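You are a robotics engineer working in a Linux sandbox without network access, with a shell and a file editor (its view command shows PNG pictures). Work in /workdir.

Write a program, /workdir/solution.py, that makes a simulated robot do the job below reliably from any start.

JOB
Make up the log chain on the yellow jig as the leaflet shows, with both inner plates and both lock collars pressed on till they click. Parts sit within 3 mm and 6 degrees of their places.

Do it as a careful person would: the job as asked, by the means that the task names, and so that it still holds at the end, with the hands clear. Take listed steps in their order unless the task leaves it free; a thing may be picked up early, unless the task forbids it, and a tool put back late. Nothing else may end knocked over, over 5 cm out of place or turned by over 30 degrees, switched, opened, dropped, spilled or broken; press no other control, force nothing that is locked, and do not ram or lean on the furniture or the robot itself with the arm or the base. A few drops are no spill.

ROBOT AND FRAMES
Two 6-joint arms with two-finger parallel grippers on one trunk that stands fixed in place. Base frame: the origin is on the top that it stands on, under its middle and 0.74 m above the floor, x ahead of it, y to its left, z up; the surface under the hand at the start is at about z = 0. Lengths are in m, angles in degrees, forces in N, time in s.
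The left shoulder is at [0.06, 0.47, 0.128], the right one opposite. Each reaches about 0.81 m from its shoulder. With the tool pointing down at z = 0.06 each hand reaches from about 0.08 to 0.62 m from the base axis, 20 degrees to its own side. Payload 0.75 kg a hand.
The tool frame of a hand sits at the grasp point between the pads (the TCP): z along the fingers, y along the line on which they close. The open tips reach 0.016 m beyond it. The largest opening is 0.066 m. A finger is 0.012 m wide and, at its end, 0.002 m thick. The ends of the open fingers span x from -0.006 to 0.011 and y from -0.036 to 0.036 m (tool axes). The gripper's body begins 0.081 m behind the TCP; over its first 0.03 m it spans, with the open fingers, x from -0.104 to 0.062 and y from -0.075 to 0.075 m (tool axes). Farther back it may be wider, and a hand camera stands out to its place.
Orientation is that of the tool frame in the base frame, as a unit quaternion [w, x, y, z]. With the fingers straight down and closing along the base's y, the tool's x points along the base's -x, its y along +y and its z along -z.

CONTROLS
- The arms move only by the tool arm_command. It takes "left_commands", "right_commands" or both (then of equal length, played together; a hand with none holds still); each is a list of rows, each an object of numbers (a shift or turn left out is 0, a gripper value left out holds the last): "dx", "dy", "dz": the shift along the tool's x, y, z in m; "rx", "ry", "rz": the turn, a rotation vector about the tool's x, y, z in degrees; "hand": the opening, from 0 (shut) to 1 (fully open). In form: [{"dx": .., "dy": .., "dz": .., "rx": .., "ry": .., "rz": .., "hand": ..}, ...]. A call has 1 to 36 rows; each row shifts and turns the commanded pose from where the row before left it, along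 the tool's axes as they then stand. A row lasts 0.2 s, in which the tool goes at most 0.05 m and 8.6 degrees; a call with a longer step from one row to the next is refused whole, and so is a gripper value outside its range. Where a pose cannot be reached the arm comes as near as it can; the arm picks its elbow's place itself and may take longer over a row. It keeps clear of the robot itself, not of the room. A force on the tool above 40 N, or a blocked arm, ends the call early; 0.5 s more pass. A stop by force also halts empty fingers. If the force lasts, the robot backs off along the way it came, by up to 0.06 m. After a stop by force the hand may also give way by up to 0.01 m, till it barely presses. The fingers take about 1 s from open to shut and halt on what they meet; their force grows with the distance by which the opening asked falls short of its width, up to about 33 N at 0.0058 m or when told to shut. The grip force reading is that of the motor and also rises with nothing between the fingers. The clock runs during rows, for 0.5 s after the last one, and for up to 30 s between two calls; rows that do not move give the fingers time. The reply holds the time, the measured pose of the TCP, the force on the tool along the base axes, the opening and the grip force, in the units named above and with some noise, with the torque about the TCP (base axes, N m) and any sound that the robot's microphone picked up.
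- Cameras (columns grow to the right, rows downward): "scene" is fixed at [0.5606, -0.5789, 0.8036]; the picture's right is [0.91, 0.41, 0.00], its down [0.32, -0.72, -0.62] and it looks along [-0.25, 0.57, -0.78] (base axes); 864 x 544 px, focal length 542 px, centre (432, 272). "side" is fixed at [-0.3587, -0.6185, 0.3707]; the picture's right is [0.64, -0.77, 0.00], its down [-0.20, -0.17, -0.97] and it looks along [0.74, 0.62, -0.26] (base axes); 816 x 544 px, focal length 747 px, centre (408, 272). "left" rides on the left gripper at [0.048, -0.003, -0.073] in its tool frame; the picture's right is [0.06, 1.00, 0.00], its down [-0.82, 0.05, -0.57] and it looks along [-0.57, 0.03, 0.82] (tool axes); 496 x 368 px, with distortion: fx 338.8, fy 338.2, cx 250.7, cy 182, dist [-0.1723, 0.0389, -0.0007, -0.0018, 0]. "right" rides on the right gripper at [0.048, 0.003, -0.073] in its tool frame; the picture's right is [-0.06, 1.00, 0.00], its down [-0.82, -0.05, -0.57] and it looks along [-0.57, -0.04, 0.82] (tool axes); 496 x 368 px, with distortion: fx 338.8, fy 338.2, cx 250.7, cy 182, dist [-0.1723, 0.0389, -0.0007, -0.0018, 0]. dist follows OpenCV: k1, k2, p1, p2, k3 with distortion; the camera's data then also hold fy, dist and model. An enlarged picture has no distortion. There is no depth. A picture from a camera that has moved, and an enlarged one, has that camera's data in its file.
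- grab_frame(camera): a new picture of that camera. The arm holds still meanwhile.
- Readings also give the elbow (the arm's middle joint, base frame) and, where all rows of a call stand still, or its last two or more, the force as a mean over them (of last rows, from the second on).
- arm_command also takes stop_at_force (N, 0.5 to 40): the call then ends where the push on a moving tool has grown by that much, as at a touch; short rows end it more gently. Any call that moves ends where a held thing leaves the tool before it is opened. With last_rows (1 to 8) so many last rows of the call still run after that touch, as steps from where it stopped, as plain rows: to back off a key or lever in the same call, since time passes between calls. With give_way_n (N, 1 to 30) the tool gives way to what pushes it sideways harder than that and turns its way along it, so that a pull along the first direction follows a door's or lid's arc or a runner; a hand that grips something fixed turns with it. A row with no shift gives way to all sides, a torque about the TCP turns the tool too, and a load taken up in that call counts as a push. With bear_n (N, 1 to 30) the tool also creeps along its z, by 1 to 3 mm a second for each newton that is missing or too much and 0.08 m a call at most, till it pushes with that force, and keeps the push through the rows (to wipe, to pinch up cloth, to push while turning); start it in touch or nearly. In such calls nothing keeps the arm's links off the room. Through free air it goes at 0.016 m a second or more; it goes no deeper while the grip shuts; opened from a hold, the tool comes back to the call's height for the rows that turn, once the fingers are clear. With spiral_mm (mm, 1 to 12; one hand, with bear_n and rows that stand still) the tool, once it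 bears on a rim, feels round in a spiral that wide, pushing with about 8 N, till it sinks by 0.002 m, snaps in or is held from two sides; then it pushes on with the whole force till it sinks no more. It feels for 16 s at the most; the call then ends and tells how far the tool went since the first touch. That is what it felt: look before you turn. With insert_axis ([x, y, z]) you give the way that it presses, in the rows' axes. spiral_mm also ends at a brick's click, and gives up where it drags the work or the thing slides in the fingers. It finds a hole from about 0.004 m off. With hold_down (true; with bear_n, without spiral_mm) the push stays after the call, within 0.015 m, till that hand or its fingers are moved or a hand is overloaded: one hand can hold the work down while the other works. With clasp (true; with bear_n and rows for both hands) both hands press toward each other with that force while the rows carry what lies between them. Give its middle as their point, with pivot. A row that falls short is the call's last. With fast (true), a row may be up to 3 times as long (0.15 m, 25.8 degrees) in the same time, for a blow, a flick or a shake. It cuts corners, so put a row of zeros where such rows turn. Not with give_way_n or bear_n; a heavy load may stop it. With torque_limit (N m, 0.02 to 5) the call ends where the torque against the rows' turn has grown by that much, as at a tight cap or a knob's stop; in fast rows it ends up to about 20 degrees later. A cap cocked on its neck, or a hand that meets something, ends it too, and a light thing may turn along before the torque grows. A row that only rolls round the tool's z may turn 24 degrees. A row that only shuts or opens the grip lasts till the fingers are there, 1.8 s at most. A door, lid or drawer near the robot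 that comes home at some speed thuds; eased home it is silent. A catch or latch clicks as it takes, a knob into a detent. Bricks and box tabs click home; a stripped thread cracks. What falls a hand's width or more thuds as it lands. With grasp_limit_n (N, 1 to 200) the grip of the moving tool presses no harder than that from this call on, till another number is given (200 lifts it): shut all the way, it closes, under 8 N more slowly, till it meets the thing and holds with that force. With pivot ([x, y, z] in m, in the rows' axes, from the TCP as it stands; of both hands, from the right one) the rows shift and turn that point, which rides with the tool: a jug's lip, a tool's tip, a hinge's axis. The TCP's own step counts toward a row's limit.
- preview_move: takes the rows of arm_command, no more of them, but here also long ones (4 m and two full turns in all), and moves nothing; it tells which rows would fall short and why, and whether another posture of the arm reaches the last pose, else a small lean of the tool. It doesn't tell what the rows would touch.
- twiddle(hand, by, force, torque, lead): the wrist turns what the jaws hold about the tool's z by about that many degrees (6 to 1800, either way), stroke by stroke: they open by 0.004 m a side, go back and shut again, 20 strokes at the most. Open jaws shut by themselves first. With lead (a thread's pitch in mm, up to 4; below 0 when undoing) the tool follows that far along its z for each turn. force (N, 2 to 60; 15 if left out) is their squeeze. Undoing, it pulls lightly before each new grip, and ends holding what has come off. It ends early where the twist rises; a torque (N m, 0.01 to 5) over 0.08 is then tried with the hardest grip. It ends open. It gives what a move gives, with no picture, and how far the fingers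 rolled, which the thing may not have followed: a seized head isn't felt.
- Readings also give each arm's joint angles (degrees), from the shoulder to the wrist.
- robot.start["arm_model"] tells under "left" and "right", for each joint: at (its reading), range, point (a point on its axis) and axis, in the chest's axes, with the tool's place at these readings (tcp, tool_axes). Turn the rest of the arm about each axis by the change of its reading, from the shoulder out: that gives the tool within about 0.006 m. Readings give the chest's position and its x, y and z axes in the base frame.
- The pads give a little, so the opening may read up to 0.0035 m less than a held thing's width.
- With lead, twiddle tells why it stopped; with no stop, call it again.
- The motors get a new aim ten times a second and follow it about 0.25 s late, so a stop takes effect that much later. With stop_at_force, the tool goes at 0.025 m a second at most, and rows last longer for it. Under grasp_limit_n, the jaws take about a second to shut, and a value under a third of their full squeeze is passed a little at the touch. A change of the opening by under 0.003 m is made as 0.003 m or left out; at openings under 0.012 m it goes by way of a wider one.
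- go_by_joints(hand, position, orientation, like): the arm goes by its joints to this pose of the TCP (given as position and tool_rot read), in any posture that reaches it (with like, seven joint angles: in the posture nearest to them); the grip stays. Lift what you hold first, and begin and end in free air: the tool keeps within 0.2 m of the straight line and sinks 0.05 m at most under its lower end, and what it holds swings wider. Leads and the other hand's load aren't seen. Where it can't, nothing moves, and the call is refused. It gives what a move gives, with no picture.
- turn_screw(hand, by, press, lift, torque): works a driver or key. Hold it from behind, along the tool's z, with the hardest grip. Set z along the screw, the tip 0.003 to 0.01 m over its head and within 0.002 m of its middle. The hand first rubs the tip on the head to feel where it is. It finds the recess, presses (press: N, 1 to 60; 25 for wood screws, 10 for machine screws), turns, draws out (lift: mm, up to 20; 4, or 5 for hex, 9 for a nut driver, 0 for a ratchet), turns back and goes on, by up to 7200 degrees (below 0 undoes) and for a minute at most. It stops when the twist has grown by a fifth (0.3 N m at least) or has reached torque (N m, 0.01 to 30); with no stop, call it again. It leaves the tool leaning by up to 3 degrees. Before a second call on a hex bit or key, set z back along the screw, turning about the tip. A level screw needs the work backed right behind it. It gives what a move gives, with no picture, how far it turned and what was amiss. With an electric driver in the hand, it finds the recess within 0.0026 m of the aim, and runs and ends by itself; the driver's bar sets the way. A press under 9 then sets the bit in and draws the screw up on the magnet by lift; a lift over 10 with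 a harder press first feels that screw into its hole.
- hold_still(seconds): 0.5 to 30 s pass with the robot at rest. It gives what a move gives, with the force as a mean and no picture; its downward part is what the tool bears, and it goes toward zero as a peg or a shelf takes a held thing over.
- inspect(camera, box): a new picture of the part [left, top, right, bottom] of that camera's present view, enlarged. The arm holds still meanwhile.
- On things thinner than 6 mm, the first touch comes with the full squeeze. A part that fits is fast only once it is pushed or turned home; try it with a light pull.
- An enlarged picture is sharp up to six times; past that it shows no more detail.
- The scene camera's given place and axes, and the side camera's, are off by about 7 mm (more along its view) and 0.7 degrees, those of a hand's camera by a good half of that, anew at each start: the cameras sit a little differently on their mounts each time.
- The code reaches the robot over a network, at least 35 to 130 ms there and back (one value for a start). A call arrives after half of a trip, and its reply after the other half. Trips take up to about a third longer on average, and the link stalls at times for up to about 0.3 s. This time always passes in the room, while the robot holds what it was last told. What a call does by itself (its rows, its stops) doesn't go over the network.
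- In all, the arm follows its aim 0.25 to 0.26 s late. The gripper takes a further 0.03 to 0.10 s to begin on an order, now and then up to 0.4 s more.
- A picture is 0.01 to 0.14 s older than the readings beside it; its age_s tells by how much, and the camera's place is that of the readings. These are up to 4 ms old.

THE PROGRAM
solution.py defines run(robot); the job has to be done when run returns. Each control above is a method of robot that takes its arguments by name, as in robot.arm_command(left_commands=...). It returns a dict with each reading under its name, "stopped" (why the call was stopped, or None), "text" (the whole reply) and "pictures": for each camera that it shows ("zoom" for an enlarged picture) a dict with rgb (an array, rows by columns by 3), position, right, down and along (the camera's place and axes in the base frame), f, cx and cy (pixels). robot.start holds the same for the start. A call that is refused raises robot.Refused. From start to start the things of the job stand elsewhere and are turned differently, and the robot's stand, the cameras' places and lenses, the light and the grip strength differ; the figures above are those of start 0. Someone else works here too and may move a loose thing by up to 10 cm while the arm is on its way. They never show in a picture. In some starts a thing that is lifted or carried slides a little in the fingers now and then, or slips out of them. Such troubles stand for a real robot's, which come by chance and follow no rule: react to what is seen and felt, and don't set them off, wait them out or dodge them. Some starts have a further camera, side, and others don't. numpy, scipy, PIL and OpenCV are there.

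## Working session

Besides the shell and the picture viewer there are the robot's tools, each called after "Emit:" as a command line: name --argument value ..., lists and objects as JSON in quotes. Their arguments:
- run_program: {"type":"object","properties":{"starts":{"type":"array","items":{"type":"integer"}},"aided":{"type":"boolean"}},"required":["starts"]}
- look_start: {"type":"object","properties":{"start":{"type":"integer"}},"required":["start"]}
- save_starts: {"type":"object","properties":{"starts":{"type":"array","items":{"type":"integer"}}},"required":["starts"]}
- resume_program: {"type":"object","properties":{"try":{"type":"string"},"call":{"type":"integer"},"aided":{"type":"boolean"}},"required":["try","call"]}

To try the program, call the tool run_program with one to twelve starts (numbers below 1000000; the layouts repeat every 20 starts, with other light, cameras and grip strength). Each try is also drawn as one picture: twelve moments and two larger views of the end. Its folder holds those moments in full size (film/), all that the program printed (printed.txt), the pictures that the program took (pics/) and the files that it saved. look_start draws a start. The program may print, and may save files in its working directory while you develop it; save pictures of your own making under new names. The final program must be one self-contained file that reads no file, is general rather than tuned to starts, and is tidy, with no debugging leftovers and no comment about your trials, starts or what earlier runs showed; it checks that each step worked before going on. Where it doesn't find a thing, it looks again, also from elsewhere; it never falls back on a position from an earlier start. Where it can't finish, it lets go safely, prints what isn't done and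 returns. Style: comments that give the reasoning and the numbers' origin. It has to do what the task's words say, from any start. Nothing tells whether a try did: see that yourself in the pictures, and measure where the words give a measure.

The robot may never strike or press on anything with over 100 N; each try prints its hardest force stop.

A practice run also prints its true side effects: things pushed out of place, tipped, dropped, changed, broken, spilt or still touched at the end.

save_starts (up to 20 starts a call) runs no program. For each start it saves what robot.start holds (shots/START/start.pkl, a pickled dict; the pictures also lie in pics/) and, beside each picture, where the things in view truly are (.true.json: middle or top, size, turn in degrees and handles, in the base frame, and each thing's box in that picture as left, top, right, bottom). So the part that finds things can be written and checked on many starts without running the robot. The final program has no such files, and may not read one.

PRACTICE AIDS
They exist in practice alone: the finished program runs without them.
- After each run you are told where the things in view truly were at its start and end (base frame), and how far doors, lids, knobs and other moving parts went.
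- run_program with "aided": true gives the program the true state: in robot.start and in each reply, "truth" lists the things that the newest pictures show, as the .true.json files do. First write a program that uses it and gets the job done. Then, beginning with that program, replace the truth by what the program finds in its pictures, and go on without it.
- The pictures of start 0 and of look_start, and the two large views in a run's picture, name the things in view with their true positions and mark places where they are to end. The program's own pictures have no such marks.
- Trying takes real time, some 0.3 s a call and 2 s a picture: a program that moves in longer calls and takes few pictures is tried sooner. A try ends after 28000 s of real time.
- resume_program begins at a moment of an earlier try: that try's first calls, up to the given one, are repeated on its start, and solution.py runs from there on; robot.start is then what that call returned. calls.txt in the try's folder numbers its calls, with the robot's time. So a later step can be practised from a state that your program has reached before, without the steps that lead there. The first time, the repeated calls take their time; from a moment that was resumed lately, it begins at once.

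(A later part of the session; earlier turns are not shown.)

```bash
cd /workdir && wc -l src/*.py && cat mk.sh mkfinal.sh && diff -r old/src_024 src
```

```text
    95 src/a_geom.py
   431 src/b_vision.py
    62 src/c_kin.py
   193 src/d_parts.py
   392 src/e_arm.py
   230 src/f_find.py
   248 src/g_bench.py
   277 src/h_plan.py
   378 src/i_job.py
  2306 total
#!/bin/bash
cd /workdir; cat src/*.py dev/harness.py "$@" > solution.py; python3 -c "import solution"; rm -rf __pycache__
#!/bin/bash
cd /workdir; cat src/*.py | grep -v '# DEBUG' > solution.py; python3 -c "import solution"; rm -rf __pycache__
diff -r old/src_024/d_parts.py src/d_parts.py
58,59c58,59
<     their top edges, how far apart and how high they are, and how unwelcome the hold is.
<     A round one can be pinched from any side, the others only along the part's y."""
---
>     their top edges, how far apart and how high they are, and how unwelcome the hold is. Its axes
>     are the part's, rolled about x. A round one can be pinched from any side, the others only along y."""
61c61
<     def __init__(self, top, width, height, is_round=False, cost=0.0):
---
>     def __init__(self, top, width, height, is_round=False, cost=0.0, roll=0):
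63a64
>         self.pose = pose(top, X * roll * DEG)
129a131,133
> # A plate that has fallen may stand on its long edge. Then it is taken by its faces.
> BY_THE_FACES = [Hold((0, y, PLATE / 2), PLATE, 2 * PLATE_RADIUS, cost=2, roll=-90 * np.sign(y))
>                 for y in (-PLATE_RADIUS, PLATE_RADIUS, SPUR_TIP)]
137,138c141,142
< INNER_PLATE = Kind("inner plate", 2, plate_shape(8.75), 180, PLATE_FACE, STEEL, PLATE_HOLDS,
<                    slopes(13) + rolls(27), slopes(26) + rolls(14, 42, 58))
---
> INNER_PLATE = Kind("inner plate", 2, plate_shape(8.75), 180, PLATE_FACE, STEEL, PLATE_HOLDS + BY_THE_FACES[:2],
>                    slopes(13) + rolls(27), slopes(26) + rolls(14, 42, 58, 74) + rolls(90)[1:])
140,141c144,145
< SPUR_PLATE = Kind("spur plate", 1, plate_shape(5.9).slab(SPUR, 0, PLATE), 360, PLATE_FACE, RED, SPUR_HOLDS,
<                   slopes(13), slopes(26) + rolls(14, 27, 42, 58))
---
> SPUR_PLATE = Kind("spur plate", 1, plate_shape(5.9).slab(SPUR, 0, PLATE), 360, PLATE_FACE, RED,
>                   SPUR_HOLDS + BY_THE_FACES[::2], slopes(13), slopes(26) + rolls(14, 27, 42, 58, 74) + rolls(90)[1:])
diff -r old/src_024/e_arm.py src/e_arm.py
257c257
<         need be drawing the hand in or swinging it away from the trunk on the way."""
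---
>         need be drawing the hand in or swinging it away from the trunk or the wall on the way."""
261c261
<                    for tuck, swing in ((0, 0), (15, 0), (0, 15), (30, 0), (15, 30))]
---
>                    for tuck, swing in ((0, 0), (15, 0), (0, 15), (0, -15), (30, 0), (15, 30), (0, -30))]
diff -r old/src_024/h_plan.py src/h_plan.py
98,99c98,99
<     tool = pose(hold.top, rotation) @ pose(-aim)
<     tool = part.pose @ lifted(tool, hold.top[2] - depth - fingertip_height(tool, hold.width))
---
>     tool = pose(rotation=rotation) @ pose(-aim)
>     tool = part.pose @ hold.pose @ lifted(tool, -depth - fingertip_height(tool, hold.width))
diff -r old/src_024/i_job.py src/i_job.py
161c161
<         if short > 3 and fingertip_height(inverse(part.pose) @ arm.tool(), hold.width) > hold.top[2] - 2.5:
---
>         if short > 3 and fingertip_height(inverse(part.pose @ hold.pose) @ arm.tool(), hold.width) > -2.5:
```

```bash
cd /workdir && cat src/g_bench.py
```

```text
class Bench:
    """The arms, and what their cameras and the fixed one have shown of the table."""

    PARKED = np.array([0, -5, 100, 0, 85, 0]) * DEG      # drawn in over the arm's own side
    # The calibration's views of the jig: the wrist's roll and the tool's lean. Together
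    # they swing each joint far enough to tell its offset from the others'.
    TOUR = ((-60, (0, 0)), (-100, (-16, 0)), (-140, (0, 15)), (-60, (16, 0)), (-20, (0, -15)),
            (40, (-16, 0)), (90, (16, 0)), (140, (0, -15)), (120, (0, 15)))

    def __init__(self, robot):
        self.robot = robot
        self.arms = [Arm(robot, side) for side in ("left", "right")]
        self.jig, self.fixtures = None, []
        self.loose, self.chain = [], []          # parts that lie about, and parts in their places
        self.area = np.array([[10, -480], [600, 480]], float)    # of the table, as far as the arms reach
        self.scene = View(robot.start["pictures"]["scene"], camera_pose(robot.start["pictures"]["scene"]))
        # Until the table has been surveyed, anything may stand on it up to 120 mm, and more far out.
        self.unknown = [block(rectangle(-100, 900, -900, 900), 120),
                        Body(Shape().solid(np.vstack([raised(rectangle(x, 900, -900, 900), z)
                                                      for x, z in ((430, 0), (620, 270))])), pose())]

    def standing(self):
        """What stays where it is."""
        return [self.jig, *self.fixtures, *self.chain]

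    def parts(self, kind):
        return [part for part in self.loose if part.kind is kind]

    def missing(self, kind):
        placed = self.chain + [arm.held for arm in self.arms if arm.held]
        return kind.count - sum(part.kind is kind for part in self.loose + placed)

    def room(self, but=()):
        """Everything on the table, with the robot's own pole and feet. A wall may stand right
        beside either foot, and one stands behind the leaflets, beyond the fingers' reach."""
        feet = np.array([carry(arm.foot, arm.linkage.shoulder) for arm in self.arms])
        pole = feet.mean(axis=0) * (1, 1, 0) - X * self.arms[0].linkage.shoulder[0]
        fixed = [block(circle(*pole[:2], 55, 10), 700), block(rectangle(730, 900, -900, 900), 700)]
        for arm, (x, y, _) in zip(self.arms, feet):
            fixed += [block(circle(x, y, 75, 10), 150), block(circle(x, y, FOOT, 10), 12),
                      block(rectangle(-200, 900, y + arm.outward * FOOT, arm.outward * 900), 700)]
        return Room([body for body in fixed + self.unknown + self.standing() + self.loose if body and body not in but])

    # ---- getting about

    def park(self, arm):
        if not arm.parked:
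            arm.travel(self.PARKED, self.room(), OPENING)
            arm.parked = True

    def go(self, arm, q, gap=None):
        """Only one arm is out at a time."""
        for other in self.arms:
            if other is not arm:
                self.park(other)
        # Loose parts may have been moved, so the way leads over the tallest of them.
        arm.travel(q, self.room(), gap, max((part.shape.corners[:, 2].max() for part in self.loose), default=12) + 8)

    def visit(self, arm, point, distance, sight, cost):
        """Go to the cheapest free place from which the arm's camera sees a point; say whether there is one."""
        room = self.room()
        stations = ((q, arm.bodies(q, OPENING)) for q, _ in sorted(arm.stations(point, distance, sight), key=lambda station: cost(*station)))
        for q in itertools.islice((q for q, bodies in stations if lowest(bodies) > 30 and room.clearance(bodies) > 15), 3):
            with contextlib.suppress(Blocked):
                self.go(arm, q, OPENING)
                return True
        return False

    def outlooks(self, arm):
        """Points that wide views are centred on to cover all that the arm reaches."""
        fan = [(450, angle) for angle in (-68, -45, -22, 2)] + [(270, angle) for angle in (0, -35, -70)]
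        return [arm.linkage.shoulder * (1, 1, 0) + turn(Z * arm.outward * angle * DEG) @ X * radius for radius, angle in fan]

    def wide_view(self, arm, point, roll=0, distance=330):
        if self.visit(arm, point, distance, 32, lambda q, lean: abs(q[5] / DEG - roll) + 2 * math.hypot(*lean)):
            return arm.look()

    def scene_view(self, points=None):
        """The fixed camera's picture, enlarged to take in these points; None if they are out of its view."""
        pixels = self.scene.project(points) if points is not None else np.array([(0, 0), self.scene.size])
        box = np.clip([pixels.min(axis=0), pixels.max(axis=0)], 0, self.scene.size)
        if (box[1] - box[0]).min() > 50:
            return photograph(self.robot, "scene", box, self.scene.pose, self.scene.table)

    def tiles(self):
        """The table in eight areas, each of which the fixed camera enlarges about twice."""
        xs, ys = np.linspace(*self.area[:, 0], 3), np.linspace(*self.area[:, 1], 5)
        return [np.array([[x0, y0], [x1, y1]]) for x0, x1 in zip(xs, xs[1:]) for y0, y1 in zip(ys, ys[1:])]

    def scan(self, tile, fallen=None):
        view = self.scene_view(np.vstack([raised(rectangle(*(tile + [[-30], [30]]).T.ravel()), z) for z in (0, 50)]))
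        if view:
            self.examine(view, tile, fallen=fallen)

    # ---- the first look round

    def survey(self):
        for arm in self.arms:
            arm.regain_aim()
            arm.glide([arm.q, np.r_[arm.q[0], self.PARKED[1:5], arm.q[5] / 2], self.PARKED], OPENING)
            arm.parked = True
        self.locate_jig()
        views = []
        for arm in self.arms:
            self.calibrate(arm)
            views += filter(None, (self.wide_view(arm, point) for point in self.outlooks(arm)))
            self.park(arm)
        for kind in FIXTURES:
            for fixture in find_fixtures(kind, views, self.area + [[0, -300], [0, 300]], self.jig, self.standing()):
                self.fixtures.append(fixture)
                for view in views:
                    view.claim(fixture, self.standing())
        # Another job's washers and collars lie from 480 mm to the right of the jig on.
        self.area[0, 1] = max(self.area[0, 1], self.jig.pose[1, 3] - 440)
        for tile in self.tiles():
            self.scan(tile)
        for view in views:
            self.examine(view, view.footprint(self.area))
        self.unknown = []

    def locate_jig(self):
        """The jig anchors all poses, as the fixed camera sees it or, failing that, a hand's."""
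        whole = self.scene_view()
        self.scene.table = whole.table_colour(self.area)
        rough = find_yellow_bar(whole, np.arange(-180, 0, 3) * DEG)
        view = rough is not None and self.scene_view(carry(rough, JIG.corners[:8] * (1.3, 3, 1)))
        if view and (found := find_jig(view)):
            self.jig = Body(JIG, levelled(found[0], 0, view.eye))
            fit([view], [self.jig], {view: sureness([7, 7, 12], 0.7), self.jig: level_sureness(50, 10)}, reaches=(10, 5, 3))
            self.scene.pose = view.pose
            return
        for arm in self.arms:
            for point in self.outlooks(arm):
                if (view := self.wide_view(arm, point)) and (found := find_jig(view)):
                    self.jig = Body(JIG, levelled(found[0], 0))
                    return
        raise Setback("the jig is not to be seen")

    def calibrate(self, arm):
        """Learn the arm's errors from views of its fingers and of the jig."""
        point = self.jig.pose[:3, 3] + (0, 20 * arm.outward, JIG_TOP)
        for roll, wanted in self.TOUR * 2:
            jigs = sum(jig is not None for _, jig, *_ in arm.sightings)
            if jigs == len(self.TOUR):
                break
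            if not self.visit(arm, point, 260, 19, lambda q, lean: abs(q[5] / DEG - roll * arm.outward) + 2 * math.dist(lean, wanted)):
                continue
            view = arm.look(self.jig.placed(JIG.corners[:8] * (1.1, 1.5, 1)) if jigs > 1 else None)
            if arm.table is None:
                arm.table = view.table_colour(self.area)
            # At first the camera may sit 5 mm from where it is said to.
            starts = itertools.product((-5, 0, 5), (-4, 0, 4), (0,)) if jigs == len(arm.sightings) else [(0, 0, 0)]
            if found := find_fingers(view, starts):
                arm.learn(view, *found)
            view.pose, view.blinds[0].pose = arm.tool() @ arm.mount, arm.tool()
            if found := find_jig(view, self.jig.pose):
                arm.learn(view, *found, self.jig)
        if jigs < 4:
            raise Setback(f"the {arm.side} hand's camera doesn't make out the jig")

    # ---- keeping track of the loose parts

    def examine(self, view, area, target=None, fallen=None):
        """Bring the list of loose parts up to date with a view. A close one, of a target, overrules all before it."""
        scene, close = self.standing(), target is not None
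        visible = {part: view.support(part, scene + self.loose)[1] for part in self.loose}
        known = [part for part in self.loose if visible[part] > 0.3]
        found = find_parts(view, area, known, scene, close, fallen)
        if close and not any(new.kind is target.kind and apart(new.middle, target.middle) < 20 for new in found):
            found = find_parts(view, area, known, scene, close, target.kind)
        for new in found:
            twins = [part for part in visible if part.kind is new.kind and apart(part.middle, new.middle) < 20]
            part = min(twins, key=lambda part: apart(part.middle, new.middle), default=new)
            if part is new:
                self.loose.append(new)
            elif close or new.score > part.score:
                part.pose, part.score = new.pose, new.score + close
            part.evidence += new.score - 0.4 + close
            visible.pop(part, None)
        # Absence tells only in a hand's camera; in the fixed one an arm may be in the way.
        for part in visible if view.blinds else ():
            if visible[part] > 0.7:
                part.evidence = min(part.evidence - 0.2, -1 if close else math.inf)
        self.loose = sorted((part for part in self.loose if part.evidence > 0), key=lambda part: -part.evidence)
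        for kind in PARTS:
            while self.missing(kind) < 0:
                self.loose.remove(self.parts(kind)[-1])

    def close_view(self, arm, point, reach, q):
        """A picture of the square round a point, taken from near the joint angles q."""
        def cost(other, lean):
            # From straight above a picture shows no flanks, and so tells little of height and tilt.
            steep = apart((arm.tool(other) @ arm.mount)[:3, 3], point) < 40
            return np.abs(other - q).sum() / DEG + math.hypot(*lean) + 80 * steep

        if not self.visit(arm, point, 190, 28, cost):
            raise Setback("there is no place to look from")
        return arm.look(box_round(point, reach))

    def look_closely(self, part, arm=None, q=None):
        """See a part and its neighbours, if possible from near where the joint angles q would grip it."""
        arm = arm or min(self.arms, key=lambda arm: strain(arm, part.middle))
        view = self.close_view(arm, part.middle, part.kind.radius + 40, arm.q if q is None else q)
        for fixture in self.fixtures:
            if fixture.distance([part.middle], 80) < 80:
                fit([view], self.standing(), {fixture: level_sureness(1.5, 0.3)}, [fixture], (10, 5))
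        part.score = min(part.score, 0.99)
        self.examine(view, box_round(part.middle, part.kind.radius + 40)[[0, 3], :2], part)
        if part in self.loose and part.score < 1:
            self.loose.remove(part)
        if part not in self.loose:
            raise Setback("it isn't where it was")
        part.sight = unit(view.eye - part.middle)

    def search(self, kind, near):
        """Look for a missing part: where it was last, then with the fixed camera, then everywhere."""
        def look(arm, point, roll, distance=330):
            if view := self.wide_view(arm, point, roll, distance):
                self.examine(view, view.footprint(self.area), fallen=kind)

        def scan(tile):
            for arm in self.arms:
                self.park(arm)
            self.scan(tile, kind)

        arms = sorted(self.arms, key=lambda arm: apart(arm.linkage.shoulder, near))
        near = near * (1, 1, 0)
        looks = [(look, arms[0], near, roll, 260) for roll in (0, 90, -90)]
        looks += [(scan, tile) for tile in sorted(self.tiles(), key=lambda tile: apart(tile.mean(axis=0), near))]
        looks += [(look, arm, point, roll) for roll in (60, -60) for arm in arms
                  for point in sorted(self.outlooks(arm), key=lambda point: apart(point, near))]
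        missing, refuted = self.missing(kind), []
        for action, *where in looks:
            known = self.parts(kind)
            action(*where)
            # Among so many stances some fit by chance, so each find has to bear a close look.
            while suspects := [part for part in self.parts(kind) if part not in known]:
                known.append(part := suspects[0])
                if all(apart(part.middle, place) > 15 for place in refuted):
                    with contextlib.suppress(Setback):
                        self.look_closely(part)
                        continue
                refuted.append(part.middle)
                self.loose = [other for other in self.loose if other is not part]
            if self.missing(kind) < missing:
                return
        raise Lost(f"no {kind.name} is to be seen")
```

```bash
cd /workdir && cat src/i_job.py
```

```text
PATIENCE = 20                            # setbacks in a row before the job is given up
OVER_PINS = JIG_TOP + PIN_TOP + 8


class Job:
    """Takes the parts one by one and fits them, looking before and after each move."""

    def __init__(self, bench):
        self.bench = bench
        self.last_seen = {}                  # by kind, where a part was that has gone missing
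        self.fumbles = 0                     # grips in a row that have failed

    def fill(self, slots):
        patience, shaken = PATIENCE, False
        while slots:
            count = len(slots)
            try:
                if shaken:
                    shaken = False
                    self.recover()
                self.advance(slots)
            except Setback as trouble:
                print(f"{slots[0].kind.name}: {trouble}")
                patience, shaken = patience - (5 if isinstance(trouble, Lost) else 1), True
                if patience <= 0:
                    raise
            if len(slots) < count:
                patience = PATIENCE

    def advance(self, slots):
        """Press a part home, bring one into its slot, or lay one where it can be taken better."""
        for slot in slots:
            if slot.unpressed:
                self.press(slot)
                return slots.remove(slot)
        if slots[0].kind is BUSH_LINK and sum(slot.descents for slot in slots) >= 4:
            # The pin link lies loose in its pocket, and a link that snags on it can lift it on to a rib.
            self.bench.loose += self.bench.chain
            self.bench.chain.clear()
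            return slots.clear()
        arm = next((arm for arm in self.bench.arms if arm.held), None) or self.fetch(slots)
        if arm.held.kind is not slots[0].kind:
            return self.lay_down(arm, best_spot(self.bench, arm, [], self.bench.parts(slots[0].kind)))
        placing = best_placing(arm, arm.in_hand, arm.hold, slots, self.bench.room())
        if placing and placing.cost < RELAY + 1 + arm.held.relays and arm.misfits < 2:
            arm.misfits += 1
            self.put(arm, placing.slot, placing.spin)
            if not placing.slot.unpressed:
                slots.remove(placing.slot)
        else:
            self.lay_down(arm, best_spot(self.bench, arm, slots))

    def recover(self):
        """Note what has been dropped, and bring the hand up over the chain's pins."""
        for arm in self.bench.arms:
            if arm.has_dropped():
                self.last_seen[arm.held.kind], arm.held = arm.tool()[:3, 3], None
                arm.set_gap(arm.hold.width + RELEASE)
            if not arm.parked and lowest(arm.bodies()) < OVER_PINS:
                arm.rise(OVER_PINS - lowest(arm.bodies()))

    # ---- taking

    def fetch(self, slots):
        """Take up a part for one of the slots, or one that is in the way: on the jig, or hemming those in."""
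        bench, kind = self.bench, slots[0].kind
        while bench.missing(kind):
            bench.search(kind, self.last_seen.get(kind, bench.jig.pose[:3, 3]))
        parts = [part for part in bench.parts(kind) if self.on_the_jig(part)] or bench.parts(kind)
        if strays := [part for part in bench.loose if part.kind is not kind and part.score > 1 and self.on_the_jig(part)]:
            parts, slots = strays[:1], []
        grip = best_grip(bench, bench.arms, parts, slots)
        if not grip:
            grip, slots = self.grip_on_blocker(parts, slots), []
        if not grip or self.fumbles >= 3:
            self.draw_out(grip.part if grip else min(parts, key=lambda part: part.relays))
            raise Setback("it can't be taken where it lies")
        arm, part = grip.arm, grip.part
        self.last_seen[part.kind] = part.middle
        bench.look_closely(part, arm, arm.joints(grip.tool))
        for _ in range(3):
            grip = best_grip(bench, [arm], [part], slots)
            if not grip:
                raise Setback("no grip is free after all")
            height = self.clear_height(grip.tool, grip.gap, bench.room())
            bench.go(arm, arm.reachable(lifted(grip.tool, height + RUN_UP / 2)), grip.gap)
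            arm.settle(lifted(grip.tool, height), [PINCH], 1.1, tries=3)
            if (tool := self.last_look(grip)) is not None:
                self.pick(grip._replace(tool=tool), height)
                return arm
        raise Setback("it looks different each time")

    def on_the_jig(self, part):
        return part.middle[2] > JIG_TOP and self.bench.jig.distance([part.middle * (1, 1, 0)], 5) < 5

    def grip_on_blocker(self, parts, slots):
        """The best grip on a part without which one of these could be taken."""
        bench, grips = self.bench, []
        for other, part in itertools.product(bench.loose, parts):
            if other is not part and apart(other.middle, part.middle) < 150 and best_grip(bench, bench.arms, [part], slots, but=[other]):
                grips.append(best_grip(bench, bench.arms, [other], []))
        return min(filter(None, grips), key=lambda grip: grip.cost, default=None)

    def draw_out(self, part):
        """Move a part over the table with the fingertips, unless a close look shows that it can be taken."""
        bench = self.bench
        bench.look_closely(part)
        if self.fumbles < 3 and best_grip(bench, bench.arms, [part], []):
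            return
        self.fumbles, part.relays = 0, part.relays + 1
        _, arm, tool, gap, shift = best_draw(bench, part)
        height = self.clear_height(tool, gap, bench.room())
        bench.go(arm, arm.reachable(lifted(tool, height + RUN_UP / 2)), gap)
        arm.settle(lifted(tool, height), [PINCH], 1.1, tries=3)
        arm.lower(lifted(tool, height), tool)
        part.pose = pose(shift) @ part.pose
        self.last_seen[part.kind] = part.middle
        arm.wipe(shift, height + 20)
        bench.look_closely(part, arm)

    def clear_height(self, tool, gap, room):
        """From how high over a pose the hand has room for its run-up."""
        clearances = [room.clearance(hand_at(lifted(tool, height), gap), 11) for height in range(6, 90, 6)]
        return 12 + 6 * max((i for i, clearance in enumerate(clearances) if clearance < clearances[-1] - 1), default=0)

    def last_look(self, grip):
        """See the part between the open fingers, as it may have been moved meanwhile. Returns the grip's
        corrected pose, or None if this nearer view shows it lying otherwise and a new grip is needed."""
        bench, part = self.bench, grip.part
        view = grip.arm.look(np.vstack([part.placed(part.shape.corners), box_round(part.middle, 24)]))
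        planned, scene = part.pose, bench.standing() + bench.loose
        fit([view], scene, {part: sureness([2, 2, 0.5], [0.5, 0.5, 2])}, [part], (16, 8, 4))
        shifted, support = part.pose, view.support(part, scene)[0]
        if support < 0.6:
            # The picture before has told its distance worst, so it is sought along that line of sight.
            starts = [(support + 0.1, shifted)]
            for distance in (-8, -4, 4, 8):
                part.pose = pose(part.sight * distance) @ planned
                fit([view], scene, {part: sureness(2, 3)}, [part], (16, 8, 4))
                starts.append((view.support(part, scene)[0], part.pose))
            part.pose = max(starts, key=lambda start: start[0])[1]
            part.come_to_rest(view, scene)
            if view.support(part, scene)[0] > max(support + 0.15, 0.5):
                return None
        part.pose = shifted
        if support < 0.3:
            bench.loose.remove(part)
            raise Setback("it isn't between the fingers")
        return pose(part.placed(grip.hold.top) - carry(planned, grip.hold.top)) @ grip.tool

    def pick(self, grip, height):
        bench, (_, arm, part, hold, tool, gap) = self.bench, grip
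        if arm.miss(lifted(tool, height), [PINCH]) > 1.5:
            arm.settle(lifted(tool, height), [PINCH], 1.1, tries=3)
        part.failed_grips.append(pose(-part.middle) @ tool)
        self.fumbles += 1
        # On a thin part the tips are sent 1 mm deeper, to be sure that they touch what it lies on. Where
        # the part slopes, the lower finger lands early; the arm's spring takes it down as it closes.
        early = max(0, -fingertip_height(tool, gap + 2 * TIP_THICKNESS))
        short = arm.lower(lifted(tool, height), lifted(tool, early / 2 - (hold.height < 6))) - early / 2
        if short > 3 and fingertip_height(inverse(part.pose @ hold.pose) @ arm.tool(), hold.width) > -2.5:
            raise Setback(f"the fingers landed on something, {short:.0f} mm too high")
        arm.set_gap(0)
        if not -4.5 < arm.gap - hold.width < 1.5:
            width = arm.gap
            arm.set_gap(gap)
            raise Setback(f"the fingers closed to {width:.0f} mm")
        in_hand = inverse(arm.tool()) @ part.pose
        arm.held, arm.hold, arm.in_hand = part, hold, pose(-Y * carry(in_hand, hold.top)[1]) @ in_hand
        arm.misfits = self.fumbles = 0
        bench.loose.remove(part)
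        arm.rise(max(height + 6, OVER_PINS - lowest([part]) if self.on_the_jig(part) else 0))
        if not self.check_hand(arm, arm.look(carry(arm.tool() @ arm.in_hand, part.shape.corners)), fresh=True):
            arm.lower(arm.tool(), lifted(tool, 1))
            self.let_go(arm, height)
            raise Setback("it isn't to be made out in the fingers")
        part.failed_grips.clear()

    def check_hand(self, arm, view, fresh=False):
        """Fit the held part, which may have slid or swung in the fingers, and say whether it is made out. Over
        the chain other edges lie near its own, so after the first fit a new pose has to be clearly the better."""
        if arm.has_dropped():
            raise Setback("it slipped out of the fingers")
        tool, found = arm.tool(), arm.bodies()[-1]
        best = -1 if fresh else view.support(found, [])[0] + 0.04
        slides = [pose(shift) for shift in ((0, 0, 0), (2.5, 0, 0), (-2.5, 0, 0), (0, 0, 3), (0, 0, 6), (5, 0, 0), (-5, 0, 0))]
        turns = [(0, y, z) for y in range(-32, 33, 8) for z in (range(-18, 19, 6) if arm.held.kind.period else (0,))]
        turns += [(x, 0, 0) for x in (8, -8, 18, -18, 30, -30)]
        swings = [pose(PINCH, np.array(angles) * DEG) @ pose(-PINCH) for angles in sorted(turns, key=np.linalg.norm)]
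        for change in slides + swings:
            held = Body(arm.held.shape, tool @ change @ arm.in_hand)
            fit([view], [held], {held: sureness(2, 3)}, reaches=(24, 12, 6, 4))
            support = view.support(held, [])[0]
            if support > best + 0.05:
                best, found = support, held
            if best > 0.55:
                break
        self.held_rating = best  # DEBUG
        # True fits rate 0.45 to 0.85, chance ones on what lies behind the part under 0.4.
        if best < 0.42:
            return False
        arm.in_hand = inverse(tool) @ found.pose
        view.blinds.append(found)
        return True

    # ---- putting

    def check_chain(self, view):
        """Fit the camera to the jig and the parts on it. Returns the pose that takes
        the bench's coordinates to where the arm's readings have things here."""
        bench, read = self.bench, view.pose
        fit([view], [bench.jig, *bench.chain], {view: sureness(1.5, 0.25), **{part: level_sureness(0.5, 0.5) for part in bench.chain}},
            reaches=(16, 8, 4))
        return read @ inverse(view.pose)

    def sight(self, arm, slot, spin):
        """The tool's pose that seats the held part, from one picture of both."""
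        seat = slot.seat()
        view = arm.look(np.vstack([carry(arm.tool() @ arm.in_hand, slot.kind.shape.corners),
                                   box_round(seat[:3, 3], slot.kind.radius + 22)]))
        if not self.check_hand(arm, view):
            raise Setback("it isn't to be made out in the fingers")
        return self.check_chain(view) @ slot.seat() @ spin @ inverse(arm.in_hand)

    def put(self, arm, slot, spin):
        part, arm.clicked = arm.held, False
        try:
            self.insert(arm, slot, spin)
            self.let_go(arm, slot.entry + 8)
        except Setback:
            # What slips out of the fingers over its place may well have fallen into it.
            if not arm.has_dropped() or apart(arm.bodies()[-1].pose[:3, 3], slot.seat()[:3, 3]) > 15:
                raise
            self.recover()
        waits = slot.pressed and not arm.clicked
        self.verify(arm, part, slot, lifted(slot.seat(), CATCH * waits))
        slot.unpressed = part if waits else None

    def insert(self, arm, slot, spin):
        bench, part = self.bench, arm.held
        goal, seat = slot.seat() @ spin @ inverse(arm.in_hand), slot.seat()[2, 3]
        wait, shaft = slot.rims[0] + 3 - seat, slot.entry + 2 - slot.rims[0]
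        holes = part.kind.holes
        bench.go(arm, arm.reachable(lifted(goal, wait + shaft + RUN_UP / 2)))
        arm.settle(lifted(goal, wait + shaft), carry(arm.in_hand, holes), 1, tries=1)
        goal = self.sight(arm, slot, spin)
        for attempt in range(5):
            aimed = goal
            arm.settle(lifted(aimed, wait), carry(arm.in_hand, holes), slot.play / 3, 4, shaft)
            goal = self.sight(arm, slot, spin)
            if arm.miss(lifted(goal, wait), carry(arm.in_hand, holes)) < slot.play * (0.45 + 0.2 * attempt):
                break
        else:
            raise Setback("it can't be held over its place")
        aimed = lifted(aimed, goal[2, 3] - aimed[2, 3])
        drop = max(0, slot.floor - fingertip_height(aimed, arm.hold.width))
        # It is tried 5 mm past each rim before it goes on, so a snag is met with a few newtons only.
        height, slot.descents = wait, slot.descents + 1
        for rim in slot.rims:
            if rim - 5 - seat > drop + 2:
                start, height = height, rim - 5 - seat
                if self.work_down(arm, lifted(aimed, start), lifted(aimed, height), 1) and part.kind.period:
                    # A long part gives way by swinging in the fingers, so only a picture tells if it is on.
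                    self.check_hand(arm, arm.look(arm.bodies()[-1].placed(part.shape.corners)))
                    if arm.bodies()[-1].placed(holes)[:, 2].max() > rim - 3:
                        raise Setback("one end has caught on a rim")
        # On a rim it would stand 4 mm high, at a push fit's catch 1 mm.
        self.work_down(arm, lifted(aimed, height), lifted(aimed, drop), 2.5)

    def work_down(self, arm, start, goal, slack):
        """Lower the part, and wiggle it if it stops more than `slack` short. Returns whether it did."""
        snagged = arm.lower(start, goal) > slack
        for radius in (3, 4.5):
            if arm.short_of(goal) > slack:
                arm.wiggle(goal, radius)
        if arm.short_of(goal) > slack:
            raise Setback(f"it stops {arm.short_of(goal):.0f} mm short")
        return snagged

    def press(self, slot):
        """Push a part home with the fingertips on its top: held by its sides, it would slide
        in the fingers at about the force that the click takes (20 N)."""
        bench, part = self.bench, slot.unpressed
        if len(slot.failed_presses) >= 3:
            bench.chain.remove(part)
            bench.loose.append(part)
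            slot.unpressed, slot.failed_presses = None, []
            raise Setback("it has to be put on anew")
        arm, planned = best_press(bench, slot)
        slot.failed_presses.append(planned)
        height, in_slot = max(6, OVER_PINS - fingertip_height(planned, PRESSING_GAP)), inverse(slot.seat()) @ planned
        bench.go(arm, arm.reachable(lifted(planned, height + RUN_UP / 2)), PRESSING_GAP)
        arm.settle(lifted(planned, height), [PINCH], 1, tries=1)
        goal = self.check_chain(arm.look(box_round(part.middle, part.kind.radius + 22))) @ slot.seat() @ in_slot
        arm.settle(lifted(goal, 6), [PINCH], 0.8, shaft=height - 6)
        arm.clicked = False
        arm.lower(lifted(goal, 6), goal)
        arm.press(goal)
        if not arm.clicked:
            # One hole may be resting on its bush's rim.
            arm.wiggle(goal, 3, 6)
            arm.press(goal)
        arm.rise(height + 6)
        if not arm.clicked:
            raise Setback("it doesn't click")
        part.pose = levelled(part.pose, slot.seat()[2, 3])

    def let_go(self, arm, height):
        arm.set_gap(arm.hold.width + RELEASE)
        arm.held = None
        arm.rise(max(15, height - fingertip_height(arm.tool(), arm.gap)))

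    def verify(self, arm, part, slot, place):
        """See that the part lies in its place. If it doesn't, it is a loose part again."""
        bench, scene = self.bench, self.bench.standing()
        self.last_seen[part.kind] = place[:3, 3]
        part.pose = place
        bench.loose.append(part)
        view = bench.close_view(arm, part.middle, part.kind.radius + 35, arm.q)
        view.blinds.append(part)
        self.check_chain(view)
        view.blinds.pop()
        best = part.find_over(view, scene, slot.snags())
        found = part.pose
        self.verdict = best, six(inverse(place) @ found)  # DEBUG
        if best < 0.42:
            bench.loose.remove(part)
            raise Setback("it isn't in its place")
        # One picture tells the height to about 2 mm; what has caught on a rim lies 4 mm high or more.
        level = levelled(found, place[2, 3], view.eye)
        aside = np.linalg.norm(carry(level, part.kind.holes) - carry(place, part.kind.holes), axis=1).max()
        if found[2, 3] - place[2, 3] > 3 or aside > slot.aside or lean_of(found) > slot.aslant:
            raise Setback("it hasn't gone home")
        part.pose = level
        bench.loose.remove(part)
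        bench.chain.append(part)

    def lay_down(self, arm, tool):
        bench, part = self.bench, arm.held
        height = max(20, self.clear_height(tool, arm.gap + RELEASE, bench.room()))
        bench.go(arm, arm.reachable(lifted(tool, height + RUN_UP / 2)))
        arm.settle(lifted(tool, height), [PINCH], 1.5, tries=2)
        arm.lower(lifted(tool, height), lifted(tool, -0.5))
        part.pose = levelled(arm.tool() @ arm.in_hand, 0)
        part.relays += 1
        self.let_go(arm, height)
        bench.loose.append(part)

    def withdraw(self):
        """Lay down whatever is still held and draw both hands back."""
        for arm in self.bench.arms:
            for _ in range(3):
                try:
                    self.recover()
                    if arm.held:
                        self.lay_down(arm, best_spot(self.bench, arm, []))
                    self.bench.park(arm)
                    break
                except Setback as trouble:
                    print(f"{arm.side} hand: {trouble}")


def run(robot):
    bench = Bench(robot)
    job, undone = Job(bench), PARTS
    try:
        bench.survey()
        for slots in leaflet_steps(bench):
            undone = PARTS[PARTS.index(slots[0].kind):]
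            job.fill(slots)
        undone = ()
    except (Setback, robot.Refused) as trouble:
        print(f"Giving up: {trouble}. Not done: {', '.join(kind.name for kind in undone)}.")
    job.withdraw()
    if not undone:
        print("The chain is made up; both inner plates and both collars have clicked.")
```

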